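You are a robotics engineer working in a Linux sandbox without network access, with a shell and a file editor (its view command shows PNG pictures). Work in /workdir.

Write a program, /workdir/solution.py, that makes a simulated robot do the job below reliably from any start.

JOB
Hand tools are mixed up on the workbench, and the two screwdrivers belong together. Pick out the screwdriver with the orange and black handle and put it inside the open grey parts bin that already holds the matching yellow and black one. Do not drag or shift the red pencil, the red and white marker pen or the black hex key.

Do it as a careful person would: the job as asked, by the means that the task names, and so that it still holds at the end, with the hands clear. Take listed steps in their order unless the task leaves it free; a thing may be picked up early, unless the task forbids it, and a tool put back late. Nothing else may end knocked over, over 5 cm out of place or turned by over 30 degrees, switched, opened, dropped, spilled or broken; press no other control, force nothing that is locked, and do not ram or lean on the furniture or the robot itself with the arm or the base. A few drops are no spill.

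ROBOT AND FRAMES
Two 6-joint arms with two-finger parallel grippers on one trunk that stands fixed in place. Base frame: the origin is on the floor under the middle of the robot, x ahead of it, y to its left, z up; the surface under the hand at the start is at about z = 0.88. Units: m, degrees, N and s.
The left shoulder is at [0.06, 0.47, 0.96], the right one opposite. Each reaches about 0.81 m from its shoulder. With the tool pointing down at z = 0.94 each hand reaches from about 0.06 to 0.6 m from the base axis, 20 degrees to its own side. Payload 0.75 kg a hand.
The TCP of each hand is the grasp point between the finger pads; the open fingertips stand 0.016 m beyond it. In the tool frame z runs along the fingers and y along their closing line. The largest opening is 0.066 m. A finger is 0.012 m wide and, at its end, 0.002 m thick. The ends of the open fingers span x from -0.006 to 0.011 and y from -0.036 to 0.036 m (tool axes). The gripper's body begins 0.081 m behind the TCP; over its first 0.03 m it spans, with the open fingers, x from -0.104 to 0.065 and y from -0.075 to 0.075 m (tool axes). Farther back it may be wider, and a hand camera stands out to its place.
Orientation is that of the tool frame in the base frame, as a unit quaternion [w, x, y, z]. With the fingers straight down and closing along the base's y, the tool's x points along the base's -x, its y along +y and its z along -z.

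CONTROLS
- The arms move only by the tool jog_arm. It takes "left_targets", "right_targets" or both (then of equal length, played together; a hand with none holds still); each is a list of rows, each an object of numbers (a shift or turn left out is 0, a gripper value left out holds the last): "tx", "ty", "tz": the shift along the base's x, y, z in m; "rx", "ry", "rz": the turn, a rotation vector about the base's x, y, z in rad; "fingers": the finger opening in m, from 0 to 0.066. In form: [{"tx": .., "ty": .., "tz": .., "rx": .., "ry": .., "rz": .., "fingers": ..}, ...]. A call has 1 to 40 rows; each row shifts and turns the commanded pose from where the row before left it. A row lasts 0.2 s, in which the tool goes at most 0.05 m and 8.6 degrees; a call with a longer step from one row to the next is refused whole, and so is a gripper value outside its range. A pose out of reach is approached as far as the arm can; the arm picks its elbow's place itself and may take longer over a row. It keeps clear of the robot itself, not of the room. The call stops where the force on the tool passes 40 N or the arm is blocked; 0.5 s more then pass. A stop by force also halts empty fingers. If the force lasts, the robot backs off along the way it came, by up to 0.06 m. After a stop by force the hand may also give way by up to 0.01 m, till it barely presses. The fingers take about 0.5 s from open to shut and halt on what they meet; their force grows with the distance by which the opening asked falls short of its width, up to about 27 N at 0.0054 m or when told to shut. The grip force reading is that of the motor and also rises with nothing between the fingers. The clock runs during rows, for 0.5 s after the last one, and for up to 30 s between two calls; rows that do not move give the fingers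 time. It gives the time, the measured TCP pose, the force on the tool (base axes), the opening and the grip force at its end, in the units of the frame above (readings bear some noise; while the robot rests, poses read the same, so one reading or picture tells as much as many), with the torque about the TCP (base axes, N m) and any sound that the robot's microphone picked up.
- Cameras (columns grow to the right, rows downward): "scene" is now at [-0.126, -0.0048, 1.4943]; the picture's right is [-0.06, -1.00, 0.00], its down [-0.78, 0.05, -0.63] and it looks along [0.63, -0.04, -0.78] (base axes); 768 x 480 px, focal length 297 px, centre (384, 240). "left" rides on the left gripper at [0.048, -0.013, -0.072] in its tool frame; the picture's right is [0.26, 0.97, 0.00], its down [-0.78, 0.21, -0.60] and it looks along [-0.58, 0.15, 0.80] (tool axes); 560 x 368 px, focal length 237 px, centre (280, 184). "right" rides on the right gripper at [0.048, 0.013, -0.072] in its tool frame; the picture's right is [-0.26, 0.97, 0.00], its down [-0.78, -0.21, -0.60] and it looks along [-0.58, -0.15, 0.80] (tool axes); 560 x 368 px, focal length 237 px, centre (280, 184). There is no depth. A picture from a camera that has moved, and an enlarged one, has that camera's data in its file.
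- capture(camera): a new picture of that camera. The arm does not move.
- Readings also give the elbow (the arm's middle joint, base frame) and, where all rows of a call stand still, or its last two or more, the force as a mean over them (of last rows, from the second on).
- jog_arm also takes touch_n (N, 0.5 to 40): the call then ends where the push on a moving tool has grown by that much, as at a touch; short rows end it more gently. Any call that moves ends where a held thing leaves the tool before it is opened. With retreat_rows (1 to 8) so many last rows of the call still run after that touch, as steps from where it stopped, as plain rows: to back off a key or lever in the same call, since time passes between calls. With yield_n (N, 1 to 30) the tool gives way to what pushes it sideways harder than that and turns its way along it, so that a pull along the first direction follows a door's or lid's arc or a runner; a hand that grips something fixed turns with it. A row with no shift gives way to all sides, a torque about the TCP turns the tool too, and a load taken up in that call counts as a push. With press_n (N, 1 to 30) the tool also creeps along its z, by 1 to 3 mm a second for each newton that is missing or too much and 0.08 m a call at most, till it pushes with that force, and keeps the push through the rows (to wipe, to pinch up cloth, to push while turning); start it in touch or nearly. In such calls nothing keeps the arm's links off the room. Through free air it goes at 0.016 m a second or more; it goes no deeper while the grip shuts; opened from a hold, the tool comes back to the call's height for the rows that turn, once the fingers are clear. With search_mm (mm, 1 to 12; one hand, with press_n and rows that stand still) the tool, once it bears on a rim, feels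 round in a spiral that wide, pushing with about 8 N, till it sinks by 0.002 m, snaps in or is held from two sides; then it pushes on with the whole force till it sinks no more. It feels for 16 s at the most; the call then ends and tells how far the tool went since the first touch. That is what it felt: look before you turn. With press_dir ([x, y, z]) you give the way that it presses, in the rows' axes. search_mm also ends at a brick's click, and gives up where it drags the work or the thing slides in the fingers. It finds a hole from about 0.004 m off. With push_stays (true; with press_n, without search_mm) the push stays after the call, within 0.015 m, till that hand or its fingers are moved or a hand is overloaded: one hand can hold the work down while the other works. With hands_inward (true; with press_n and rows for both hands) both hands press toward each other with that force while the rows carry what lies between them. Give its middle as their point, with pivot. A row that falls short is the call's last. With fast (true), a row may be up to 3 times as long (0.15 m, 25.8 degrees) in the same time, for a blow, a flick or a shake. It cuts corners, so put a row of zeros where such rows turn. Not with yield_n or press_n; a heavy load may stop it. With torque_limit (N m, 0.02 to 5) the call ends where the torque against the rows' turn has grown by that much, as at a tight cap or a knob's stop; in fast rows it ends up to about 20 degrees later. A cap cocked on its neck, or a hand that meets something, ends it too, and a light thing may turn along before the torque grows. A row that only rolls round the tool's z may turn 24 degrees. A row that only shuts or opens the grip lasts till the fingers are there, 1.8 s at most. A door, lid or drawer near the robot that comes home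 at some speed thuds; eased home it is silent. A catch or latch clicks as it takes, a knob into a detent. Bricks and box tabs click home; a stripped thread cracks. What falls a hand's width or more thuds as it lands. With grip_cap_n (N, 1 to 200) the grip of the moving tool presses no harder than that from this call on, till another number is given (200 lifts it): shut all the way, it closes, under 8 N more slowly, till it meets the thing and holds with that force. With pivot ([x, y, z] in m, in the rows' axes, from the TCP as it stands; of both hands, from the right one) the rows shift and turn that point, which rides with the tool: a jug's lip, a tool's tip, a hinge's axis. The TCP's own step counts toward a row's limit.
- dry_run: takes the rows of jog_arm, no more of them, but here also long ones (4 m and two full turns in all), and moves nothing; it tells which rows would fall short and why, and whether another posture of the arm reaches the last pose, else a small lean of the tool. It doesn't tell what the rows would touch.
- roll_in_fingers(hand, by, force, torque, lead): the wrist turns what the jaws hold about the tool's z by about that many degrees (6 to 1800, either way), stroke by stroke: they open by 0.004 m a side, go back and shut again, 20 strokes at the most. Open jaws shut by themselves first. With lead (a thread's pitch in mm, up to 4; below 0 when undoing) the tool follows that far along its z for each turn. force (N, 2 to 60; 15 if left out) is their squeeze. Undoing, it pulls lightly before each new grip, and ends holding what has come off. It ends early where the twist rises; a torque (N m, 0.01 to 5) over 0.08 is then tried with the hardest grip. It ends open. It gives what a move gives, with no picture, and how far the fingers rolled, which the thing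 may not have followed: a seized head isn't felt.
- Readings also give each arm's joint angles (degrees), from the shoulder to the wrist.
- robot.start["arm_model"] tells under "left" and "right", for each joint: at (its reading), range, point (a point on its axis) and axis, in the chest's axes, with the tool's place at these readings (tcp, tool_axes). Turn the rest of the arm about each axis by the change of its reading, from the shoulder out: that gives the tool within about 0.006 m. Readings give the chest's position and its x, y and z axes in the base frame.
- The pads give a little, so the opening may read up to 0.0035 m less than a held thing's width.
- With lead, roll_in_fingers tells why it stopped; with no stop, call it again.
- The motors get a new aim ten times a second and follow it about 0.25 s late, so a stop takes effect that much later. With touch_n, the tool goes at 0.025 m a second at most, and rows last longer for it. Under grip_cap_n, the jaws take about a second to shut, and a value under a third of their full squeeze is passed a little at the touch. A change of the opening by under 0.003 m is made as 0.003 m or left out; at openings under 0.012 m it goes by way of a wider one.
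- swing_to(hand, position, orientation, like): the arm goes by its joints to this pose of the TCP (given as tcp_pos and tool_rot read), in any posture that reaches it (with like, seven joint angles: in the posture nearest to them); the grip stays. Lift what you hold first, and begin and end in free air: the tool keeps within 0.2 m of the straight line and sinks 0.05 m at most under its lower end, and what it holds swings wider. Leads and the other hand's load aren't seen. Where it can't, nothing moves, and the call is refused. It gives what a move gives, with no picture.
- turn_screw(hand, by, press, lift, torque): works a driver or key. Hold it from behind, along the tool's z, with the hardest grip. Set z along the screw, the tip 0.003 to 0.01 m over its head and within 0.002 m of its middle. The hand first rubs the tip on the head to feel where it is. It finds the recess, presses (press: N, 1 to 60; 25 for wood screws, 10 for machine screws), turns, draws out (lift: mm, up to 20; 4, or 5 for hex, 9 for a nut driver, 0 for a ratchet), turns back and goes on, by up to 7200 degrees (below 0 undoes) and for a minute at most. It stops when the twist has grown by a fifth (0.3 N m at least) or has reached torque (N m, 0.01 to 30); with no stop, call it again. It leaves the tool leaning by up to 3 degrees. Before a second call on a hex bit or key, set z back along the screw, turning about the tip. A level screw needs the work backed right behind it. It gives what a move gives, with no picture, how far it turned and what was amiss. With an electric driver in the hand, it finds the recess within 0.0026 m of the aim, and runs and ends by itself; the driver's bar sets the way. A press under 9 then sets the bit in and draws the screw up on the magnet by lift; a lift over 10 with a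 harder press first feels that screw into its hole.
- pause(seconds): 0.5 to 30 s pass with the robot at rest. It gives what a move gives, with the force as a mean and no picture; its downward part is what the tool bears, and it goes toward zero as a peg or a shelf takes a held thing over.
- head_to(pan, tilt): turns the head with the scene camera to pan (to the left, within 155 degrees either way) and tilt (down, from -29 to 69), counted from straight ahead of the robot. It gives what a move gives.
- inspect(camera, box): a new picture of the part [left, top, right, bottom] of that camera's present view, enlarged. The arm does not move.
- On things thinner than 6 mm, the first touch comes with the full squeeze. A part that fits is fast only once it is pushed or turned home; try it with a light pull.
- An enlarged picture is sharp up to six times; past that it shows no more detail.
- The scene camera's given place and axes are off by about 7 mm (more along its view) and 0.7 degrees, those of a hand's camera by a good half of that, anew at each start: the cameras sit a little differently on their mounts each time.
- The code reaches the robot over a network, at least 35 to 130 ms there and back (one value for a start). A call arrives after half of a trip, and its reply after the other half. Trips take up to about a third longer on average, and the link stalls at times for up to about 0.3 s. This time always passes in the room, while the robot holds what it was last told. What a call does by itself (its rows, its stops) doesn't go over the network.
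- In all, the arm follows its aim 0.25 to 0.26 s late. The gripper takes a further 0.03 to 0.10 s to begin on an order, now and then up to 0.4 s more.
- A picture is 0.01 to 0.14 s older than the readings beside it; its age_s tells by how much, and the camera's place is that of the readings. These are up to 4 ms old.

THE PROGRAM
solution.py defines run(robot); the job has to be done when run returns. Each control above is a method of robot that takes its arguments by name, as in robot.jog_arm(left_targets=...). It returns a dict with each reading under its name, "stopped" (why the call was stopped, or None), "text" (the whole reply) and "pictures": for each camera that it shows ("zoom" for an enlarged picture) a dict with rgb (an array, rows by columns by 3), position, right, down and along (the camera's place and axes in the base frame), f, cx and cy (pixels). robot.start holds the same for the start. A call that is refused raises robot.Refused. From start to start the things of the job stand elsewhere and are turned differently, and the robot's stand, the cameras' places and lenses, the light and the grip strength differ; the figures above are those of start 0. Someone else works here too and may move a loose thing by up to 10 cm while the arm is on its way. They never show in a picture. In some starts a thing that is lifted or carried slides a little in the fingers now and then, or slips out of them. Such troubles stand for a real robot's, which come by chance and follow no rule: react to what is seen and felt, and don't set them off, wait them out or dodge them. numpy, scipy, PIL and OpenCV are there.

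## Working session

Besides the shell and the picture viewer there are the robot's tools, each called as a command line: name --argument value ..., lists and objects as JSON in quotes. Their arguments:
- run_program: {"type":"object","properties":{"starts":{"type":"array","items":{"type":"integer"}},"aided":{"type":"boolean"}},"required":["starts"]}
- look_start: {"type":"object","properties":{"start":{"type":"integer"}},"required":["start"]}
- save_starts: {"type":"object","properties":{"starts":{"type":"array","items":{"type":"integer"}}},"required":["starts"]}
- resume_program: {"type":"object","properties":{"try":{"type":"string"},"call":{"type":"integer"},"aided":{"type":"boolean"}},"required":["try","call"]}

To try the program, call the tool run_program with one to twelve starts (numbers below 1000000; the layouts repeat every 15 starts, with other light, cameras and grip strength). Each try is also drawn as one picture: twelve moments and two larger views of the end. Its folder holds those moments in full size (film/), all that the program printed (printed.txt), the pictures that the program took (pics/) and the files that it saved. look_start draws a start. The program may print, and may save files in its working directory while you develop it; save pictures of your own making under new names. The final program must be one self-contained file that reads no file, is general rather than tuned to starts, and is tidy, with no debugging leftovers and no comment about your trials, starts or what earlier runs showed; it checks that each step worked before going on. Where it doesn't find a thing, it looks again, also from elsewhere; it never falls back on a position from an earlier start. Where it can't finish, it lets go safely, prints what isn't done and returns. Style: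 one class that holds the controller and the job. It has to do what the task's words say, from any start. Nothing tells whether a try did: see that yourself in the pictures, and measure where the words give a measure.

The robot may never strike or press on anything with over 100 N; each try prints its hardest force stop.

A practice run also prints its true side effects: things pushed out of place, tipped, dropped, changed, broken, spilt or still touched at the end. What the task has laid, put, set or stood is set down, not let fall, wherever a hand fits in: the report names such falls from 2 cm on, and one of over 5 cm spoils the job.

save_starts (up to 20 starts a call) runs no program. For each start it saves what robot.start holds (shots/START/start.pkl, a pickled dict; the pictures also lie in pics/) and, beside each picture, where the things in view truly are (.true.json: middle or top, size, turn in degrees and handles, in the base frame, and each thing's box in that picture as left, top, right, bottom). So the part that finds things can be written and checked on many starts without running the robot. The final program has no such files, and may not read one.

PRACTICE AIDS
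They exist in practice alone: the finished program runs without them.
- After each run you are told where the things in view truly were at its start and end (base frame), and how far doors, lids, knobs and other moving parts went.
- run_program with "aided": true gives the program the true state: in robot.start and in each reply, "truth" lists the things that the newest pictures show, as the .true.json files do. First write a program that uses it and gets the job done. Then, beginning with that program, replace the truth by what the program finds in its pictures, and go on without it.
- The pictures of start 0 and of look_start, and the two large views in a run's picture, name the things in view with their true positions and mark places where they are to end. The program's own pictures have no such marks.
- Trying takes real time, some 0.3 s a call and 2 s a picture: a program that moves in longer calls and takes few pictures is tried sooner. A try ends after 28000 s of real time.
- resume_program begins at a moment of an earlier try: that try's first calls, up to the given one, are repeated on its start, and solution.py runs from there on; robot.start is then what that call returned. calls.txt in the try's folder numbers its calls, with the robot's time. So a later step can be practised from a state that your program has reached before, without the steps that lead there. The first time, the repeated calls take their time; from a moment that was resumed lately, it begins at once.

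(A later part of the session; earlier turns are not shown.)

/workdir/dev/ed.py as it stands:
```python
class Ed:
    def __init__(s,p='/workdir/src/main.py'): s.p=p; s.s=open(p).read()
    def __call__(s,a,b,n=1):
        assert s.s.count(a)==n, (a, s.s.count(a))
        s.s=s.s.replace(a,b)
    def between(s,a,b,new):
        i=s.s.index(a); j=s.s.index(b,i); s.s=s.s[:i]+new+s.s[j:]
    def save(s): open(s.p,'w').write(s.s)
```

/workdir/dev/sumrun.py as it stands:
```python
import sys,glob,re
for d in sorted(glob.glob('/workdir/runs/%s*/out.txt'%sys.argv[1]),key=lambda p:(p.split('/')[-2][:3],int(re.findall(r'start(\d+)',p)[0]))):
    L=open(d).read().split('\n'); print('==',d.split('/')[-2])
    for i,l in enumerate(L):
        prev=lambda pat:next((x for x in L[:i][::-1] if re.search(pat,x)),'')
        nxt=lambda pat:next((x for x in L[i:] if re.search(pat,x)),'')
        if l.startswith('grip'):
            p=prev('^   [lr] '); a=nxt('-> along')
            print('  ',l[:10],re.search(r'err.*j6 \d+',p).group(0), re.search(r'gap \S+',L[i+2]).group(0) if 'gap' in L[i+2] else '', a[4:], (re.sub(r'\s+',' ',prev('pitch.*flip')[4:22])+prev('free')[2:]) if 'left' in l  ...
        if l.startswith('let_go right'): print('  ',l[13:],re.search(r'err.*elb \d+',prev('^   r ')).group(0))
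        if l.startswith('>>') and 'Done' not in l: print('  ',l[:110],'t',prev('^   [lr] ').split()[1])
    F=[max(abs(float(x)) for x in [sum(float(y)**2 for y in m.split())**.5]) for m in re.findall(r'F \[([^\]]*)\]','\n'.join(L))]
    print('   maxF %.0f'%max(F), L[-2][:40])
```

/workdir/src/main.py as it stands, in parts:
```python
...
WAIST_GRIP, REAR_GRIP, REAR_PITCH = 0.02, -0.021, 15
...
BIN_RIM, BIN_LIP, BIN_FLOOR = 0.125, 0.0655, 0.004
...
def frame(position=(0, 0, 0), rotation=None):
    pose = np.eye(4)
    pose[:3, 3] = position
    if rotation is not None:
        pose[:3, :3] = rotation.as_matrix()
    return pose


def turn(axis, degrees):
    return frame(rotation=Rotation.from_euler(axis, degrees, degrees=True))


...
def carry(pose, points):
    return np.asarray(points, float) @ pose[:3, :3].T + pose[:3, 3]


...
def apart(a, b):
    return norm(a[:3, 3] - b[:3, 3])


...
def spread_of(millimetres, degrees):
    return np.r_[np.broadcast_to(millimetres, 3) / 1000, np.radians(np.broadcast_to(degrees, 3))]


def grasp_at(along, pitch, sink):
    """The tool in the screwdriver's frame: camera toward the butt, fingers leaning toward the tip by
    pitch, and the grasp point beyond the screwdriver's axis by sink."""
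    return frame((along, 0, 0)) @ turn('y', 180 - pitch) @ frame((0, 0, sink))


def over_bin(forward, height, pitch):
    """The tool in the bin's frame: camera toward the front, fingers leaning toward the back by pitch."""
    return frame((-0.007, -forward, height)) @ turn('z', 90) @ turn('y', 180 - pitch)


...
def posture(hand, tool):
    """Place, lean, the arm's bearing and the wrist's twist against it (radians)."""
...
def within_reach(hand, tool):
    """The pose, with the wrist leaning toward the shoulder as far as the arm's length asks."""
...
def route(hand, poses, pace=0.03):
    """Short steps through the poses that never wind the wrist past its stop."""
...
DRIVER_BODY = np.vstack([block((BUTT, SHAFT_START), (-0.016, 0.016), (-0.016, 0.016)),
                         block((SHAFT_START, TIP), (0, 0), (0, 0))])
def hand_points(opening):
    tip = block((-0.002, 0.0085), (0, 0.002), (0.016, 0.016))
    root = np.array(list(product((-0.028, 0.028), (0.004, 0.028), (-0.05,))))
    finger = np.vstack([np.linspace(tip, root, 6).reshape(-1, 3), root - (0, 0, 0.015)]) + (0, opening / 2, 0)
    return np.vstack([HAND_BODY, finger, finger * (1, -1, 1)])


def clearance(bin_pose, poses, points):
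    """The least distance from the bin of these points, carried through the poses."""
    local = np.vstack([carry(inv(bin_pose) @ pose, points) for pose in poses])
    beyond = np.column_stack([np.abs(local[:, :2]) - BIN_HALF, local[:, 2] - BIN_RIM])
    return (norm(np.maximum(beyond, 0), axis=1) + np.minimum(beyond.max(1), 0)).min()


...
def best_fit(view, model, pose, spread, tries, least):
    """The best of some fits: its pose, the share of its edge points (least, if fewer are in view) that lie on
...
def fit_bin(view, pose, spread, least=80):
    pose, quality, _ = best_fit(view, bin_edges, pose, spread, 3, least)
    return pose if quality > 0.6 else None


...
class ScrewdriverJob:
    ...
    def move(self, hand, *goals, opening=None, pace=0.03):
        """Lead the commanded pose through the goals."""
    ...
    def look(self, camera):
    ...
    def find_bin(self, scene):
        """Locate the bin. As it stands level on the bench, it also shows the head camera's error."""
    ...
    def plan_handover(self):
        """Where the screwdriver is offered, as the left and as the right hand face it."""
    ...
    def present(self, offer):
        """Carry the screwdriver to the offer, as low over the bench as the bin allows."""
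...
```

```bash
cd /workdir; sed -n '/^close_in right/,/^lay_in_bin/p' runs/011_start3/out.txt | cut -c1-135; echo; sed -n '/^grip left/,/^survey/p' runs/011_start11/out.txt | head -16 | cut -c1-200; sed -n '/^present/,/^lay_in_bin/p' runs/011_start13/out.txt | cut -c1-135
```

```text
close_in right SD [0.344 0.138 0.981] hd -5 el 2 | rel bin [-0.066  0.218]
   r 38.6 [0.251 0.133 1.039] err [ 0. -4. -7.] F [ -3. -19.  -2.] gap 0.0561 elb 67 j6 43 SD [0.344 0.138 0.981] hd -5 el 2 | rel bin 
   r 39.5 [0.25  0.134 1.04 ] err [ 1. -2. -5.] F [ -4. -16.  -3.] gap 0.0561 elb 66 j6 43 SD [0.344 0.137 0.981] hd -6 el 2 | rel bin 
   fit#16 driver [-4.9 -4.2  5.5] [-0.3  1.5  0.4] 100/126 33/40 28/39 0/0 13/13 0/0 22/30 4/4
   fit#17 driver [-4.9 -4.2  5.5] [-0.3  1.5  0.4] 100/126 33/40 28/39 0/0 13/13 0/0 22/30 4/4
   fit#18 driver [-4.9 -4.2  5.5] [-0.3  1.5  0.4] 100/126 33/40 28/39 0/0 13/13 0/0 22/30 4/4
   r 40.8 [0.245 0.125 1.04 ] err [  0.   1. -22.] F [ 4. 19.  3.] gap 0.0561 elb 69 j6 43 SD [0.344 0.137 0.981] hd -6 el 2 | rel bin 
   r 41.8 [0.245 0.122 1.057] err [ -2.   3. -31.] F [ 1. 11. -5.] gap 0.0561 elb 69 j6 42 SD [0.344 0.137 0.981] hd -6 el 2 | rel bin 
   fit#19 driver [ 1.2 -0.3 -2.2] [-0.2  1.1 -0.1] 113/146 38/40 43/59 0/0 13/13 0/0 19/30 0/4
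   fit#20 driver [ 1.2 -0.3 -2.2] [-0.2  1.1 -0.1] 113/146 38/40 43/59 0/0 13/13 0/0 19/30 0/4
   fit#21 driver [ 1.2 -0.3 -2.2] [-0.2  1.1 -0.1] 113/146 38/40 43/59 0/0 13/13 0/0 19/30 0/4
   r 43.5 [0.261 0.14  1.041] err [-3. -3. -7.] F [ -6. -19.  -3.] gap 0.0561 elb 65 j6 42 SD [0.344 0.137 0.981] hd -6 el 2 | rel bin 
   r 44.5 [0.263 0.146 1.018] err [-2. -2. -5.] F [ -5. -16.  -1.] gap 0.0561 elb 64 j6 42 SD [0.345 0.137 0.981] hd -6 el 2 | rel bin 
   fit#22 driver [-1.  -2.6  3.2] [-0.3 -1.2 -0.2] 103/134 33/40 37/49 0/0 13/13 0/0 20/28 0/4
   fit#23 driver [-1.  -2.6  3.2] [-0.3 -1.2 -0.2] 104/134 33/40 37/49 0/0 13/13 0/0 21/28 0/4
   fit#24 driver [-1.  -2.6  3.2] [-0.3 -1.2 -0.2] 103/134 33/40 36/49 0/0 13/13 0/0 21/28 0/4
   r 45.9 [0.259 0.142 1.017] err [ 1.  0. -7.] F [3. 5. 3.] gap 0.0561 elb 64 j6 42 SD [0.345 0.137 0.981] hd -6 el 2 | rel bin [-0.06
   r 46.7 [0.257 0.14  1.018] err [  0.   1. -14.] F [ 3. 12.  3.] gap 0.0561 elb 65 j6 42 SD [0.345 0.137 0.981] hd -6 el 2 | rel bin 
   fit#25 driver [-0.9  0.  -1.6] [-0.3  0.6  0.3] 116/143 39/41 44/58 0/0 12/12 0/0 21/28 0/4
   fit#26 driver [-0.9  0.  -1.6] [-0.3  0.6  0.3] 116/143 39/41 44/58 0/0 12/12 0/0 21/28 0/4
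   fit#27 driver [-0.9  0.  -1.6] [-0.3  0.6  0.3] 116/143 39/41 44/58 0/0 12/12 0/0 21/28 0/4
   r 48.1 [0.256 0.14  1.025] err [ -1.   0. -23.] F [-2. -8. -7.] gap 0.0561 elb 65 j6 42 SD [0.345 0.137 0.981] hd -6 el 2 | rel bin 
   r 48.9 [0.259 0.141 1.033] err [ -2.   1. -25.] F [-2. -6. -8.] gap 0.0561 elb 64 j6 43 SD [0.345 0.137 0.981] hd -6 el 2 | rel bin 
   fit#28 driver [ 1.  -0.2 -0.5] [-0.2  0.5 -0.1] 115/144 37/41 44/59 0/0 12/12 0/0 22/28 0/4
   fit#29 driver [ 1.  -0.2 -0.5] [-0.2  0.5 -0.1] 115/144 37/41 44/59 0/0 12/12 0/0 22/28 0/4
   fit#30 driver [ 1.  -0.2 -0.5] [-0.2  0.5 -0.1] 115/144 37/41 44/59 0/0 12/12 0/0 22/28 0/4
   r 50.5 [0.271 0.157 1.015] err [-3. -4. -7.] F [ -6. -20.  -2.] gap 0.0561 elb 60 j6 42 SD [0.345 0.137 0.981] hd -6 el 2 | rel bin 
   r 51.5 [0.272 0.161 0.998] err [-2. -2. -6.] F [ -7. -21.  -2.] gap 0.0561 elb 58 j6 42 SD [0.345 0.137 0.981] hd -6 el 2 | rel bin 
   fit#31 driver [-1.1 -2.1  1.8] [-0.1 -1.2 -0.6] 85/123 33/40 31/42 0/0 11/11 0/0 10/26 0/4
   fit#32 driver [-1.1 -2.1  1.8] [-0.1 -1.2 -0.6] 85/123 33/40 31/42 0/0 11/11 0/0 10/26 0/4
   fit#33 driver [-1.1 -2.1  1.8] [-0.1 -1.2 -0.6] 85/123 33/40 31/42 0/0 11/11 0/0 10/26 0/4
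   r 53.0 [0.27  0.157 0.997] err [  1.  -1. -10.] F [ 2. 11.  4.] gap 0.0561 elb 59 j6 42 SD [0.345 0.137 0.981] hd -6 el 2 | rel bin 
   r 53.7 [0.266 0.156 1.   ] err [  2.   0. -18.] F [ 4. 16.  2.] gap 0.0561 elb 60 j6 42 SD [0.345 0.137 0.981] hd -6 el 2 | rel bin 
   fit#34 driver [-1.5  0.1  0.4] [-0.4  0.1  0.4] 112/144 39/42 50/62 0/0 12/12 0/0 11/24 0/4
   fit#35 driver [-1.5  0.1  0.4] [-0.4  0.1  0.4] 112/144 39/42 50/62 0/0 12/12 0/0 11/24 0/4
   fit#36 driver [-1.5  0.1  0.4] [-0.4  0.1  0.4] 112/144 39/42 50/62 0/0 12/12 0/0 11/24 0/4
   r 55.2 [0.264 0.155 1.008] err [ -0.   0. -24.] F [ 1.  0. -4.] gap 0.0561 elb 59 j6 44 SD [0.345 0.137 0.981] hd -5 el 2 | rel bin 
   r 56.0 [0.267 0.155 1.015] err [ -2.   2. -30.] F [ 6. 25.  1.] gap 0.0561 elb 59 j6 43 SD [0.345 0.137 0.981] hd -6 el 2 | rel bin 
   fit#37 driver [ 0.5  0.6 -0.1] [-0.6  0.  -0.1] 106/142 36/40 48/62 0/0 12/12 0/0 10/24 0/4
   fit#38 driver [ 0.5  0.6 -0.1] [-0.6  0.  -0.1] 106/142 36/40 48/62 0/0 12/12 0/0 10/24 0/4
   fit#39 driver [ 0.5  0.6 -0.1] [-0.6  0.  -0.1] 106/142 36/40 48/62 0/0 12/12 0/0 10/24 0/4
grip right SD [0.345 0.137 0.981] hd -6 el 2 | rel bin [-0.065  0.217]
   r 57.5 [0.265 0.157 0.987] err [-0. -1. -4.] F [ -3. -14.  -1.] gap 0.0561 elb 59 j6 43 SD [0.345 0.137 0.981] hd -5 el 2 | rel bin 
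   r 58.5 [0.265 0.157 0.987] err [-2. -1. -4.] F [ -4. -17.   0.] gap 0.0279 elb 59 j6 44 SD [0.344 0.138 0.983] hd -2 el 7 | rel bin 
   l 59.5 [0.335 0.136 0.983] err [-4.  4. -1.] F [-9.  5. -2.] gap 0.058 elb 108 j6 65 SD [0.344 0.138 0.981] hd -2 el 6 | rel bin [-0
   l 63.6 [0.28 0.5  1.15] err [-1.  1. -1.] F [ 1. -1. -8.] gap 0.058 elb 95 j6 109 SD [0.344 0.139 0.98 ] hd -1 el 6 | rel bin [-0.06
check_hold right SD [0.344 0.139 0.98 ] hd -1 el 6 | rel bin [-0.066  0.219]
   fit#40 driver [3.7 1.3 5.7] [-0.   0.5  5.6] 104/134 34/36 23/23 18/27 8/8 10/10 11/26 0/4
 -> along -26.4 [-1.3  2.9] pitch 15.4 yaw 5.6
lay_in_bin SD [0.344 0.139 0.98 ] hd -1 el 6 | rel bin [-0.066  0.219]

grip left SD [0.509 0.211 0.895] hd 88 el 0 | rel bin [-0.001  0.291]
   l 20.0 [0.508 0.192 0.903] err [-1.  0. -3.] F [ 9. -6.  3.] gap 0.0504 elb 80 j6 58  
   l 21.0 [0.508 0.192 0.903] err [-2.  1. -4.] F [12. -8.  6.] gap 0.0263 elb 80 j6 59  
   l 22.6 [0.506 0.193 0.964] err [ -5.   4. -24.] F [ 1. -0. -9.] gap 0.0263 elb 74 j6 68 SD [0.503 0.216 0.937] hd 87 el 2 | rel bin [-0.007  0.296] 
check_hold left SD [0.503 0.216 0.937] hd 87 el 2 | rel bin [-0.007  0.296]
   fit#13 driver [-0.2  0.3 -0.4] [-0.   1.5 -0.6] 114/114 0/0 41/41 26/26 0/0 11/11 32/32 4/4
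 -> along 20.1 [0.1 8.8] pitch -8.5 yaw -0.6
plan_handover SD [0.503 0.216 0.937] hd 87 el 2 | rel bin [-0.007  0.296]
 -> [-0.1   0.21  0.1 ] [-10.  -0.  50.]
present SD [0.503 0.216 0.937] hd 87 el 2 | rel bin [-0.007  0.296]
   l 27.1 [0.437 0.135 0.987] err [ 11.  44. -34.] F [ 4. -2.  2.] gap 0.0 elb 83 j6 74  stopped in row 16 (left hand): the held thing left the tool; the commanded pose is now the measured one
>> Setback: the screwdriver slipped out of the left hand.
clear_hands SD [0.463 0.19  0.893] hd 13 el -4 | rel bin [-0.047  0.27 ]
   l 28.5 [0.447 0.179 0.952] err [-0. -0.  0.] F [ 1. -2.  0.] gap 0.0437 elb 83 j6 74  
   l 32.7 [0.28 0.5  1.15] err [ 7. -2.  5.] F [12.  1.  7.] gap 0.0437 elb 94 j6 108  
survey SD [0.463 0.19  0.893] hd 13 el -4 | rel bin [-0.047  0.27 ]
present SD [0.441 0.238 0.945] hd -89 el -3 | rel bin [-0.019  0.318]
   l 28.3 [0.388 0.119 0.983] err [-3.  7. -1.] F [-11.   6.  -2.] gap 0.0255 elb 93 j6 71 SD [0.402 0.123 0.979] hd -7 el 1 | rel bin 
   l 29.1 [0.391 0.111 0.984] err [-3.  6.  0.] F [-13.   8.  -2.] gap 0.0255 elb 91 j6 71 SD [0.405 0.114 0.982] hd -8 el 2 | rel bin 
check_hold left SD [0.405 0.114 0.982] hd -8 el 2 | rel bin [-0.055  0.194]
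   fit#12 driver [ 0.1 -0.   0. ] [-0.1  0.2 -0.1] 104/109 0/0 36/38 24/24 0/0 11/11 29/32 4/4
 -> along 22.3 [0.3 4.5] pitch -8.5 yaw 1.3
   r 33.9 [0.296 0.047 1.075] err [-2. -4. -4.] F [ -5. -15.  -5.] gap 0.0561 elb 79 j6 45 SD [0.406 0.113 0.982] hd -8 el 1 | rel bin 
   fit#13 driver [ 3.7 -3.8 -6.6] [-0.2  0.2  0.8] 93/132 26/38 31/44 0/0 14/14 0/0 18/32 4/4
   fit#14 driver [ 3.7 -3.8 -6.6] [-0.2  0.2  0.8] 93/132 26/38 31/44 0/0 14/14 0/0 18/32 4/4
   fit#15 driver [ 3.7 -3.8 -6.6] [-0.2  0.2  0.8] 93/132 26/38 31/44 0/0 14/14 0/0 18/32 4/4
close_in right SD [0.406 0.113 0.982] hd -8 el 1 | rel bin [-0.054  0.193]
   r 36.3 [0.323 0.086 1.028] err [-3. -3. -7.] F [ -9. -16.  -4.] gap 0.0561 elb 74 j6 38 SD [0.406 0.113 0.982] hd -8 el 1 | rel bin 
   r 37.1 [0.325 0.086 1.031] err [-2. -1. -7.] F [ -8. -18.  -6.] gap 0.0561 elb 74 j6 38 SD [0.406 0.113 0.982] hd -8 el 1 | rel bin 
   fit#16 driver [-0.3 -0.5 -0.4] [-0.2 -0.4  0.2] 105/131 33/39 30/44 0/0 13/14 0/0 25/30 4/4
   fit#17 driver [-0.3 -0.5 -0.4] [-0.2 -0.4  0.2] 105/131 33/39 30/44 0/0 13/14 0/0 25/30 4/4
   fit#18 driver [-0.3 -0.5 -0.4] [-0.2 -0.4  0.2] 105/131 33/39 30/44 0/0 13/14 0/0 25/30 4/4
   r 38.9 [0.336 0.102 1.007] err [-3. -3. -6.] F [ -8. -18.  -2.] gap 0.0561 elb 70 j6 38 SD [0.406 0.113 0.982] hd -8 el 1 | rel bin 
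   r 39.7 [0.337 0.105 1.007] err [-2. -2. -7.] F [ -8. -20.  -3.] gap 0.0561 elb 69 j6 38 SD [0.406 0.113 0.982] hd -8 el 1 | rel bin 
   fit#19 driver [ 0.6 -0.5 -0.5] [-0.3  0.   0.2] 115/143 35/41 44/57 0/0 12/13 0/0 24/28 0/4
   fit#20 driver [ 0.6 -0.5 -0.5] [-0.3  0.   0.2] 119/143 35/41 44/57 0/0 12/13 0/0 24/28 4/4
   fit#21 driver [ 0.6 -0.5 -0.5] [-0.3  0.   0.2] 119/143 35/41 44/57 0/0 12/13 0/0 24/28 4/4
   r 41.4 [0.346 0.12  0.986] err [-3. -3. -8.] F [ -8. -19.  -2.] gap 0.0561 elb 65 j6 38 SD [0.406 0.113 0.982] hd -7 el 1 | rel bin 
   fit#22 driver [-0.7  0.9  1.3] [-0.2 -0.4 -0.4] 98/143 35/41 45/60 0/0 12/12 0/0 6/26 0/4
   fit#23 driver [-0.7  0.9  1.3] [-0.1 -0.4 -0.4] 98/143 35/41 45/60 0/0 12/12 0/0 6/26 0/4
   fit#24 driver [-0.7  0.9  1.3] [-0.1 -0.4 -0.4] 98/143 35/41 45/60 0/0 12/12 0/0 6/26 0/4
grip right SD [0.406 0.113 0.982] hd -7 el 1 | rel bin [-0.054  0.193]
   r 42.9 [0.343 0.118 0.981] err [-1. -1. -6.] F [ -6. -13.  -2.] gap 0.0561 elb 64 j6 39 SD [0.406 0.113 0.982] hd -7 el 2 | rel bin 
   r 43.9 [0.343 0.118 0.981] err [-2. -0. -5.] F [ -7. -19.  -0.] gap 0.0282 elb 64 j6 39 SD [0.405 0.114 0.983] hd -4 el 4 | rel bin 
   l 44.8 [0.391 0.111 0.984] err [-3.  5. -0.] F [-10.   5.  -2.] gap 0.0576 elb 90 j6 71 SD [0.405 0.114 0.982] hd -4 el 5 | rel bin 
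   l 49.2 [0.28 0.5  1.15] err [7. 1. 3.] F [9. 1. 8.] gap 0.0576 elb 94 j6 108 SD [0.405 0.114 0.982] hd -4 el 5 | rel bin [-0.055  0.
check_hold right SD [0.405 0.114 0.982] hd -4 el 5 | rel bin [-0.055  0.194]
   fit#25 driver [2.4 1.  4.5] [-0.   0.9  4.9] 101/132 24/36 23/23 18/27 8/8 10/10 18/24 0/4
 -> along -24.8 [-1.1  3.9] pitch 15.8 yaw 4.9
lay_in_bin SD [0.405 0.114 0.982] hd -4 el 5 | rel bin [-0.055  0.194]
```

```bash
cd /workdir; python - <<'EOF'
import sys; sys.path.insert(0,'dev')
from ed import Ed
e=Ed()
e('''def best_fit(view, model, pose, spread, tries, least):
    """The best of some fits: its pose, the share of its edge points (least, if fewer are in view) that lie on
    an edge, and their labels."""''','''def best_fit(view, model, pose, spread, least, enough, tries=3):
    """The first fit that is good enough, or else the best: its pose, its quality and the labels of the points
    that lie on an edge. The quality is their share of the points in view, of which least are expected."""''')
e("if fits[-1][1] > 0.85:", "if fits[-1][1] > enough:")
e("pose, spread, tries, 120)", "pose, spread, 120, 0.68, tries)")
e("bin_edges, pose, spread, 3, least)", "bin_edges, pose, spread, least, 0.85)")
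e("spread_of(5, 0.25), 3, 100)", "spread_of(5, 0.25), 100, 0.85)")
e('''        """Shut the fingers, with the arm relaxed so that they press on nothing else."""
        self.move(hand, frame((0, 0, 0.002)) @ self.tool[hand])
''','''        """Shut the fingers, with the arm's push taken off so that they don't scrape over the bench."""
        lag = (self.tool[hand] - self.command[hand])[:3, 3]
        self.move(hand, frame((*lag[:2], max(lag[2] + 0.004, 0))) @ self.command[hand])
''')
e("np.abs(off) < np.array((0.004, 0.0025, 0.004)) + 0.1 * max(distance - 0.025, 0))",
  "np.abs(off) < np.array((0.004, 0.0025, 0.004)) + 0.1 * distance)")
e("(-0.075, 0.075), (-0.1, -0.08))", "(-0.075, 0.075), (-0.1, -0.075))")
e('''        tool = over_bin(0, height, pitch)
''','''        skew = np.degrees(np.arcsin(self.held['right'][1, 0]))
        tool = over_bin(0, height, pitch) @ turn('z', np.clip(skew, -8, 8))
''')
e.between("    def present(", "        self.move('left', *way)", '''    def present(self, offer):
        """Turn the screwdriver over the bare spot where it lay and carry it to the offer, as low over the bench
        as the bin allows."""
        start, goal = self.command['left'], offer @ inv(self.held['left'])
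        points = np.vstack([hand_points(0.03), carry(self.held['left'], DRIVER_BODY)])
        enough = min(clearance(self.bin, [start], points) - 0.002, 0.03)
        for rise, aside in product((0, 0.1), (0, 0.04, 0.08, 0.12)):
            clear = frame((0, aside, rise)) @ start
            turned = frame((clear - goal)[:3, 3]) @ goal
            over = frame((0, max(aside, 0.03), clear[2, 3] - goal[2, 3])) @ goal
            way = [frame((0, 0, rise)) @ start, clear, turned, over, goal]
            if clearance(self.bin, route('left', [start] + way[:-1]), points) > enough:
                break
''')
e('''        a, b = posture(hand, start), posture(hand, goal)
''','''        if steps and np.allclose(start, goal):
            continue
        a, b = posture(hand, start), posture(hand, goal)
''')
e('''    def find_driver(self, view''','''    def check_bin(self):
        """Make sure that the bin still stands where it stood; if not, find it anew."""
        scene = self.look('scene')
        seen = fit_bin(scene, self.bin, spread_of(4, 0.5), least=170)
        if seen is None or apart(seen, self.bin) > 0.01:
            self.find_bin(scene)

    def find_driver(self, view''')
e('''        left_offer, offer, grasp = self.plan_handover()
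''','''        self.check_bin()
        left_offer, offer, grasp = self.plan_handover()
''')
e('''        else:
            self.find_bin(self.look('scene'))
''','''        else:
            self.move('right', within_reach('right', self.bin @ over_bin(0.26, BIN_RIM + 0.075, REAR_PITCH)))
            self.check_bin()
''')
e.save()
EOF
python - <<'EOF'
import sys; sys.path.insert(0,'/workdir/src')
from main import *
# sign check of the skew compensation
held=inv(grasp_at(-0.021,15,-0.009)); held=turn('z',5)@held
skew=np.degrees(np.arcsin(held[1,0]))
for sg in (0,1,-1):
    d=over_bin(0,0.05,0)@turn('z',sg*skew)@held; print(skew,sg,np.degrees(np.arctan2(d[1,0],d[0,0])))
EOF
```

```text
-4.829217342540028 0 84.99999999999999
-4.829217342540028 1 89.82921734254002
-4.829217342540028 -1 80.17078265745997
```

```bash
cd /workdir; cat src/main.py src/debug.py > solution.py; python -c "import solution"
```

```text
(no output)
```

run_program --starts '[11,15,17,18,19,20,21,22]' --aided true

```text
start 11: the program ran to its end; ended at 97 s after 72 calls; force stops 0; side effects: none; picture: runs/012_start11/film.png
truly, at the start (base frame, m): cross screwdriver middle [0.509, 0.211, 0.895], turned 88.0 degrees; tuning machine bin middle [0.51, -0.08, 0.942], turned 0.0 degrees; marker pen middle [0.654, 0.149, 0.889], turned -4.0 degrees; pencil middle [0.398, 0.21, 0.884], turned 78.0 degrees; hex key middle [0.565, 0.403, 0.882], turned -46.0 degrees
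truly, at the end (base frame, m): cross screwdriver middle [0.522, -0.082, 0.899], turned 93.0 degrees; tuning machine bin middle [0.51, -0.08, 0.942], turned 0.0 degrees; marker pen middle [0.654, 0.149, 0.889], turned -4.0 degrees; pencil middle [0.398, 0.21, 0.884], turned 78.0 degrees; hex key middle [0.565, 0.403, 0.882], turned -46.0 degrees
truly, parts that move: top bench drawer slides from 0 (shut) to 360 (open) mm: 0 at the start, 0 to 0 on the way, 0 at the end; second bench drawer slides from 0 (shut) to 360 (open) mm: 0 at the start, 0 to 0 on the way, 0 at the end
Setback: the left camera does not show the screwdriver where it was.
Done: the orange screwdriver lies in the bin.

start 15: the program ran to its end; ended at 80 s after 68 calls; force stops 0; side effects: none; picture: runs/012_start15/film.png
truly, at the start (base frame, m): cross screwdriver middle [0.458, 0.209, 0.895], turned 81.0 degrees; tuning machine bin middle [0.46, -0.08, 0.942], turned 0.0 degrees; marker pen middle [0.56, 0.118, 0.889], turned -85.0 degrees; pencil middle [0.329, 0.091, 0.884], turned -76.0 degrees; hex key middle [0.526, 0.479, 0.882], turned -120.0 degrees
truly, at the end (base frame, m): cross screwdriver middle [0.451, -0.076, 0.897], turned 92.0 degrees; tuning machine bin middle [0.46, -0.08, 0.942], turned 0.0 degrees; marker pen middle [0.56, 0.118, 0.889], turned -85.0 degrees; pencil middle [0.329, 0.091, 0.884], turned -76.0 degrees; hex key middle [0.526, 0.479, 0.882], turned -120.0 degrees; volume pot middle [0.625, 0.57, 0.903], turned -90.0 degrees; pot holding block middle [0.625, 0.555, 0.895], turned -90.0 degrees; desoldering wick middle [0.641, 0.414, 0.884], turned -20.0 degrees; top bench drawer middle [0.485, -0.37, 0.76], slid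 to 0.0 (shut 0.0, open 0.36)
truly, parts that move: top bench drawer slides from 0 (shut) to 360 (open) mm: 0 at the start, 0 to 0 on the way, 0 at the end; second bench drawer slides from 0 (shut) to 360 (open) mm: 0 at the start, 0 to 0 on the way, 0 at the end; battery test key slides from 0 (shut) to 2 (open) mm: -0 at the start, -0 to -0 on the way, -0 at the end
Done: the orange screwdriver lies in the bin.

start 17: the program ran to its end; ended at 126 s after 89 calls; force stops 0; side effects: none; picture: runs/012_start17/film.png
truly, at the start (base frame, m): cross screwdriver middle [0.393, 0.2, 0.895], turned 68.0 degrees; tuning machine bin middle [0.41, -0.13, 0.942], turned 0.0 degrees; marker pen middle [0.525, 0.258, 0.889], turned -88.0 degrees; pencil middle [0.341, 0.052, 0.884], turned -180.0 degrees; hex key middle [0.406, 0.373, 0.882], turned -6.0 degrees; blue plectrum middle [0.56, 0.259, 0.881], turned 10.0 degrees; spare guitar neck middle [0.578, -0.259, 0.89], turned -90.0 degrees; red plectrum middle [0.564, 0.295, 0.881], turned -60.0 degrees; top bench drawer middle [0.435, -0.42, 0.76], slid to 0.0 (shut 0.0, open 0.36); flat screwdriver middle [0.455, -0.13, 0.899], turned -90.0 degrees
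truly, at the end (base frame, m): cross screwdriver middle [0.458, 0.208, 0.895], turned 62.0 degrees; tuning machine bin middle [0.41, -0.13, 0.942], turned 0.0 degrees; marker pen middle [0.525, 0.258, 0.889], turned -88.0 degrees; pencil middle [0.341, 0.052, 0.884], turned -180.0 degrees; hex key middle [0.406, 0.373, 0.882], turned -6.0 degrees; volume pot middle [0.575, 0.52, 0.903], turned -90.0 degrees; red hookup wire middle [0.575, 0.488, 0.908], turned -90.0 degrees; pot holding block middle [0.575, 0.505, 0.895], turned -90.0 degrees; desoldering wick middle [0.591, 0.364, 0.884], turned -20.0 degrees; spare guitar neck middle [0.578, -0.259, 0.89], turned -90.0 degrees; top bench drawer middle [0.435, -0.42, 0.76], slid to 0.0 (shut 0.0, open 0.36); scorched soldering board middle [0.615, 0.515, 0.883], turned -90.0 degrees; red plectrum middle [0.564, 0.295, 0.881], turned -60.0 degrees
truly, parts that move: top bench drawer slides from 0 (shut) to 360 (open) mm: 0 at the start, 0 to 0 on the way, 0 at the end; battery test key slides from 0 (shut) to 2 (open) mm: -0 at the start, -0 to -0 on the way, -0 at the end
Setback: the left camera does not show the screwdriver where it was.
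Setback: the left camera does not show the screwdriver where it was.
Setback: the left camera does not show the screwdriver where it was.
Setback: the left camera does not show the screwdriver where it was.
Setback: the left camera does not show the screwdriver where it was.
Setback: the left camera does not show the screwdriver where it was.
Setback: the left camera does not show the screwdriver where it was.
Setback: the left camera does not show the screwdriver where it was.
Not done: the orange screwdriver is not known to lie in the bin.

start 18: the program ran to its end; ended at 78 s after 62 calls; force stops 0; side effects: none; picture: runs/012_start18/film.png
truly, at the start (base frame, m): cross screwdriver middle [0.378, 0.178, 0.895], turned 112.0 degrees; tuning machine bin middle [0.41, -0.08, 0.942], turned 0.0 degrees; marker pen middle [0.529, 0.254, 0.889], turned -162.0 degrees; pencil middle [0.257, 0.164, 0.884], turned 85.0 degrees; hex key middle [0.341, 0.451, 0.882], turned 133.0 degrees; blue plectrum middle [0.56, 0.309, 0.881], turned 10.0 degrees; flat screwdriver middle [0.455, -0.08, 0.899], turned -90.0 degrees; top bench drawer middle [0.435, -0.37, 0.76], slid to 0.0 (shut 0.0, open 0.36); red plectrum middle [0.564, 0.345, 0.881], turned -60.0 degrees; spare guitar neck middle [0.578, -0.209, 0.89], turned -90.0 degrees
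truly, at the end (base frame, m): cross screwdriver middle [0.413, -0.083, 0.897], turned 88.0 degrees; tuning machine bin middle [0.41, -0.08, 0.942], turned 0.0 degrees; marker pen middle [0.529, 0.254, 0.889], turned -162.0 degrees; pencil middle [0.257, 0.164, 0.884], turned 85.0 degrees; hex key middle [0.341, 0.451, 0.882], turned 133.0 degrees; volume pot middle [0.575, 0.57, 0.903], turned -90.0 degrees; pot holding block middle [0.575, 0.555, 0.895], turned -90.0 degrees; desoldering wick middle [0.591, 0.414, 0.884], turned -20.0 degrees; red plectrum middle [0.564, 0.345, 0.881], turned -60.0 degrees; top bench drawer middle [0.435, -0.37, 0.76], slid to 0.0 (shut 0.0, open 0.36); blue plectrum middle [0.56, 0.309, 0.881], turned 10.0 degrees; scorched soldering board middle [0.615, 0.565, 0.883], turned -90.0 degrees; spare guitar neck middle [0.578, -0.209, 0.89], turned -90.0 degrees
truly, parts that move: top bench drawer slides from 0 (shut) to 360 (open) mm: 0 at the start, 0 to 0 on the way, 0 at the end; battery test key slides from 0 (shut) to 2 (open) mm: -0 at the start, -0 to -0 on the way, -0 at the end; second bench drawer slides from 0 (shut) to 360 (open) mm: 0 at the start, 0 to 0 on the way, 0 at the end
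Done: the orange screwdriver lies in the bin.

start 19: the program ran to its end; ended at 82 s after 70 calls; force stops 0; side effects: none; picture: runs/012_start19/film.png
truly, at the start (base frame, m): cross screwdriver middle [0.45, 0.23, 0.895], turned -90.0 degrees; tuning machine bin middle [0.46, -0.08, 0.942], turned 0.0 degrees; marker pen middle [0.572, 0.223, 0.889], turned 33.0 degrees; pencil middle [0.339, 0.268, 0.884], turned 93.0 degrees; hex key middle [0.508, 0.417, 0.882], turned -162.0 degrees
truly, at the end (base frame, m): cross screwdriver middle [0.448, -0.078, 0.897], turned 93.0 degrees; tuning machine bin middle [0.46, -0.08, 0.942], turned 0.0 degrees; marker pen middle [0.572, 0.223, 0.889], turned 33.0 degrees; pencil middle [0.339, 0.268, 0.884], turned 93.0 degrees; hex key middle [0.508, 0.417, 0.882], turned -162.0 degrees; red hookup wire middle [0.625, 0.538, 0.908], turned -90.0 degrees; volume pot middle [0.625, 0.57, 0.903], turned -90.0 degrees; pot holding block middle [0.625, 0.555, 0.895], turned -90.0 degrees; desoldering wick middle [0.641, 0.414, 0.884], turned -20.0 degrees; top bench drawer middle [0.485, -0.37, 0.76], slid to 0.0 (shut 0.0, open 0.36)
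truly, parts that move: top bench drawer slides from 0 (shut) to 360 (open) mm: 0 at the start, 0 to 0 on the way, 0 at the end; second bench drawer slides from 0 (shut) to 360 (open) mm: 0 at the start, 0 to 0 on the way, 0 at the end; battery test key slides from 0 (shut) to 2 (open) mm: -0 at the start, -0 to -0 on the way, -0 at the end
Done: the orange screwdriver lies in the bin.

start 20: the program ran to its end; ended at 96 s after 76 calls; force stops 0; side effects: none; picture: runs/012_start20/film.png
truly, at the start (base frame, m): cross screwdriver middle [0.482, 0.19, 0.895], turned -85.0 degrees; tuning machine bin middle [0.51, -0.08, 0.942], turned 0.0 degrees; marker pen middle [0.592, 0.33, 0.889], turned -91.0 degrees; pencil middle [0.42, 0.27, 0.884], turned 83.0 degrees; hex key middle [0.443, 0.457, 0.882], turned 56.0 degrees
truly, at the end (base frame, m): cross screwdriver middle [0.516, -0.081, 0.9], turned 89.0 degrees; tuning machine bin middle [0.51, -0.08, 0.942], turned 0.0 degrees; marker pen middle [0.592, 0.33, 0.889], turned -91.0 degrees; pencil middle [0.42, 0.27, 0.884], turned 83.0 degrees; hex key middle [0.443, 0.457, 0.882], turned 56.0 degrees
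truly, parts that move: battery test key slides from 0 (shut) to 2 (open) mm: -0 at the start, -0 to -0 on the way, -0 at the end; top bench drawer slides from 0 (shut) to 360 (open) mm: 0 at the start, 0 to 0 on the way, 0 at the end; second bench drawer slides from 0 (shut) to 360 (open) mm: 0 at the start, 0 to 0 on the way, 0 at the end
Setback: the left camera does not show the screwdriver where it was.
Done: the orange screwdriver lies in the bin.

start 21: the program ran to its end; ended at 76 s after 61 calls; force stops 0; side effects: none; picture: runs/012_start21/film.png
truly, at the start (base frame, m): cross screwdriver middle [0.389, 0.161, 0.895], turned -13.0 degrees; tuning machine bin middle [0.46, -0.08, 0.942], turned 0.0 degrees; marker pen middle [0.577, 0.23, 0.889], turned -167.0 degrees; pencil middle [0.364, 0.326, 0.884], turned 87.0 degrees; hex key middle [0.543, 0.35, 0.882], turned -63.0 degrees; flat screwdriver middle [0.505, -0.08, 0.899], turned -90.0 degrees; top bench drawer middle [0.485, -0.37, 0.76], slid to 0.0 (shut 0.0, open 0.36)
truly, at the end (base frame, m): cross screwdriver middle [0.454, -0.081, 0.897], turned 91.0 degrees; tuning machine bin middle [0.46, -0.08, 0.942], turned 0.0 degrees; marker pen middle [0.577, 0.23, 0.889], turned -167.0 degrees; pencil middle [0.364, 0.326, 0.884], turned 87.0 degrees; hex key middle [0.543, 0.35, 0.882], turned -63.0 degrees; volume pot middle [0.625, 0.57, 0.903], turned -90.0 degrees; pot holding block middle [0.625, 0.555, 0.895], turned -90.0 degrees; desoldering wick middle [0.641, 0.414, 0.884], turned -20.0 degrees; top bench drawer middle [0.485, -0.37, 0.76], slid to 0.0 (shut 0.0, open 0.36)
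truly, parts that move: top bench drawer slides from 0 (shut) to 360 (open) mm: 0 at the start, 0 to 0 on the way, 0 at the end; battery test key slides from 0 (shut) to 2 (open) mm: -0 at the start, -0 to -0 on the way, -0 at the end; second bench drawer slides from 0 (shut) to 360 (open) mm: 0 at the start, 0 to 0 on the way, 0 at the end
Done: the orange screwdriver lies in the bin.

start 22: the program ran to its end; ended at 94 s after 72 calls; force stops 0; side effects: none; picture: runs/012_start22/film.png
truly, at the start (base frame, m): cross screwdriver middle [0.449, 0.131, 0.895], turned 92.0 degrees; tuning machine bin middle [0.41, -0.13, 0.942], turned 0.0 degrees; marker pen middle [0.554, 0.143, 0.889], turned -154.0 degrees; pencil middle [0.267, 0.144, 0.884], turned -104.0 degrees; hex key middle [0.344, 0.354, 0.882], turned -125.0 degrees; top bench drawer middle [0.435, -0.42, 0.76], slid to 0.0 (shut 0.0, open 0.36); spare guitar neck middle [0.578, -0.259, 0.89], turned -90.0 degrees; flat screwdriver middle [0.455, -0.13, 0.899], turned -90.0 degrees; blue plectrum middle [0.56, 0.259, 0.881], turned 10.0 degrees
truly, at the end (base frame, m): cross screwdriver middle [0.396, -0.13, 0.897], turned 94.0 degrees; tuning machine bin middle [0.41, -0.13, 0.942], turned 0.0 degrees; marker pen middle [0.554, 0.143, 0.889], turned -154.0 degrees; pencil middle [0.267, 0.144, 0.884], turned -104.0 degrees; hex key middle [0.344, 0.354, 0.882], turned -125.0 degrees; volume pot middle [0.575, 0.52, 0.903], turned -90.0 degrees; red hookup wire middle [0.575, 0.488, 0.908], turned -90.0 degrees; pot holding block middle [0.575, 0.505, 0.895], turned -90.0 degrees; spare guitar neck middle [0.578, -0.259, 0.89], turned -90.0 degrees; top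 bench drawer middle [0.435, -0.42, 0.76], slid to 0.0 (shut 0.0, open 0.36); desoldering wick middle [0.591, 0.364, 0.884], turned -20.0 degrees; scorched soldering board middle [0.615, 0.515, 0.883], turned -90.0 degrees; red plectrum middle [0.564, 0.295, 0.881], turned -60.0 degrees
truly, parts that move: top bench drawer slides from 0 (shut) to 360 (open) mm: 0 at the start, 0 to 0 on the way, 0 at the end; second bench drawer slides from 0 (shut) to 360 (open) mm: 0 at the start, 0 to 0 on the way, 0 at the end
Setback: the left camera does not show the screwdriver where it was.
Done: the orange screwdriver lies in the bin.
```

```bash
cd /workdir; python dev/sumrun.py 012
```

```text
== 012_start11
   >> Setback: the left camera does not show the screwdriver where it was. t 15.9
   grip left  err [-5.  4.  6.] F [-10.   4.  -0.] gap 0.0541 elb 97 j6 60 gap 0.0268 along 20.9 [0.5 4.7] pitch -7.4 yaw -0.9 left roll 0 pitch  free 0.06
   grip right err [-4. -1. -9.] F [-10. -22.  -3.] gap 0.0559 elb 64 j6 27 gap 0.0291 along -20.4 [-0.8  7. ] pitch 24.7 yaw 4.2 
   SD [ 0.498 -0.08   0.915] hd 92 el -17 | rel bin [-0.012  0.   ] err [ 1. -1. -2.] F [6. 3. 5.] gap 0.0286 elb 60
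   maxF 28 >> Done: the orange screwdriver lies in 
== 012_start15
   grip left  err [-1.  4.  4.] F [ 4. -2.  6.] gap 0.0539 elb 86 j6 64 gap 0.0262 along 21.0 [0.2 4. ] pitch -8.3 yaw -1.6 left roll 0 pitch  free 0.06
   grip right err [ -4.  -2. -36.] F [-0.  1. -6.] gap 0.056 elb 61 j6 44 gap 0.029 along -21.0 [-0.7  9.8] pitch 15.2 yaw 2.0 
   SD [ 0.45  -0.075  0.914] hd 93 el -16 | rel bin [-0.01   0.005] err [-1. -2. -1.] F [2. 1. 6.] gap 0.0287 elb 67
   maxF 27 >> Done: the orange screwdriver lies in 
== 012_start17
   >> Setback: the left camera does not show the screwdriver where it was. t 14.9
   >> Setback: the left camera does not show the screwdriver where it was. t 30.6
   >> Setback: the left camera does not show the screwdriver where it was. t 45.7
   >> Setback: the left camera does not show the screwdriver where it was. t 61.1
   >> Setback: the left camera does not show the screwdriver where it was. t 76.4
   >> Setback: the left camera does not show the screwdriver where it was. t 91.9
   >> Setback: the left camera does not show the screwdriver where it was. t 106.7
   >> Setback: the left camera does not show the screwdriver where it was. t 121.6
   >> Not done: the orange screwdriver is not known to lie in the bin. t 126.2
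   maxF 14 >> Not done: the orange screwdriver is n
== 012_start18
   grip left  err [-1.  3.  3.] F [ 6. -3.  8.] gap 0.0539 elb 102 j6 49 gap 0.026 along 23.4 [0.5 4.7] pitch -6.9 yaw -0.6 left roll 0 pitch  free 0.06
   grip right err [-3. -2. -6.] F [ -6. -22.  -3.] gap 0.0561 elb 60 j6 42 gap 0.0284 along -20.1 [-0.7  6.2] pitch 14.7 yaw -0.1 
   SD [ 0.41  -0.082  0.912] hd 93 el -15 | rel bin [ 0.    -0.002] err [-3. -1.  5.] F [-10.  -9.   4.] gap 0.0284 elb 78
   maxF 23 >> Done: the orange screwdriver lies in 
== 012_start19
   grip left  err [-3.  0.  5.] F [ 3. -4.  6.] gap 0.054 elb 84 j6 77 gap 0.0272 along 20.1 [0.6 6.5] pitch -10.7 yaw 1.2 left roll 0 pitch  free 0.06
   grip right err [  0.  -1. -29.] F [-1. -4. -6.] gap 0.056 elb 61 j6 42 gap 0.029 along -22.4 [-0.7  7.5] pitch 16.2 yaw 0.8 
   SD [ 0.448 -0.077  0.911] hd 94 el -14 | rel bin [-0.012  0.003] err [-1. -1. -2.] F [3. 3. 6.] gap 0.029 elb 65
   maxF 22 >> Done: the orange screwdriver lies in 
== 012_start20
   >> Setback: the left camera does not show the screwdriver where it was. t 14.9
   grip left  err [-3.  0. -1.] F [ 19. -13.  12.] gap 0.0511 elb 62 j6 84 gap 0.0273 along 19.6 [0.6 4.9] pitch -10.4 yaw 1.3 left roll 8 pitch  free 0.055
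   grip right err [  0.  -4. -10.] F [-10. -20.  -2.] gap 0.056 elb 65 j6 30 gap 0.0283 along -20.4 [-0.8  6.3] pitch 18.3 yaw 0.4 
   SD [ 0.503 -0.079  0.913] hd 93 el -14 | rel bin [-0.007  0.001] err [-1. -2. -3.] F [-20. -16.  -4.] gap 0.0283 elb 52
   maxF 29 >> Done: the orange screwdriver lies in 
== 012_start21
   grip left  err [-1.  4.  6.] F [ 3. -3.  6.] gap 0.054 elb 85 j6 79 gap 0.0277 along 17.3 [0.1 6.2] pitch -10.7 yaw -2.3 left roll 0 pitch  free 0.06
   grip right err [-1. -2. -8.] F [ -6. -12.  -1.] gap 0.0562 elb 57 j6 43 gap 0.0288 along -20.0 [-0.2  5.8] pitch 14.2 yaw 2.3 
   SD [ 0.451 -0.08   0.913] hd 93 el -15 | rel bin [-0.009  0.   ] err [-1. -0.  5.] F [14. 11. 18.] gap 0.0288 elb 65
   maxF 25 >> Done: the orange screwdriver lies in 
== 012_start22
   >> Setback: the left camera does not show the screwdriver where it was. t 15.9
   grip left  err [-2.  4.  8.] F [ 2. -1.  6.] gap 0.054 elb 100 j6 54 gap 0.0265 along 21.1 [0.1 4.9] pitch -5.8 yaw -1.2 left roll 0 pitch  free 0.06
   grip right err [-3. -3. -6.] F [ -7. -20.  -1.] gap 0.056 elb 74 j6 42 gap 0.0283 along -22.8 [-1.2  5. ] pitch 14.5 yaw 3.9 
   SD [ 0.396 -0.128  0.915] hd 95 el -14 | rel bin [-0.014  0.002] err [-1. -2.  2.] F [3. 1. 6.] gap 0.0281 elb 87
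   maxF 21 >> Done: the orange screwdriver lies in 
```

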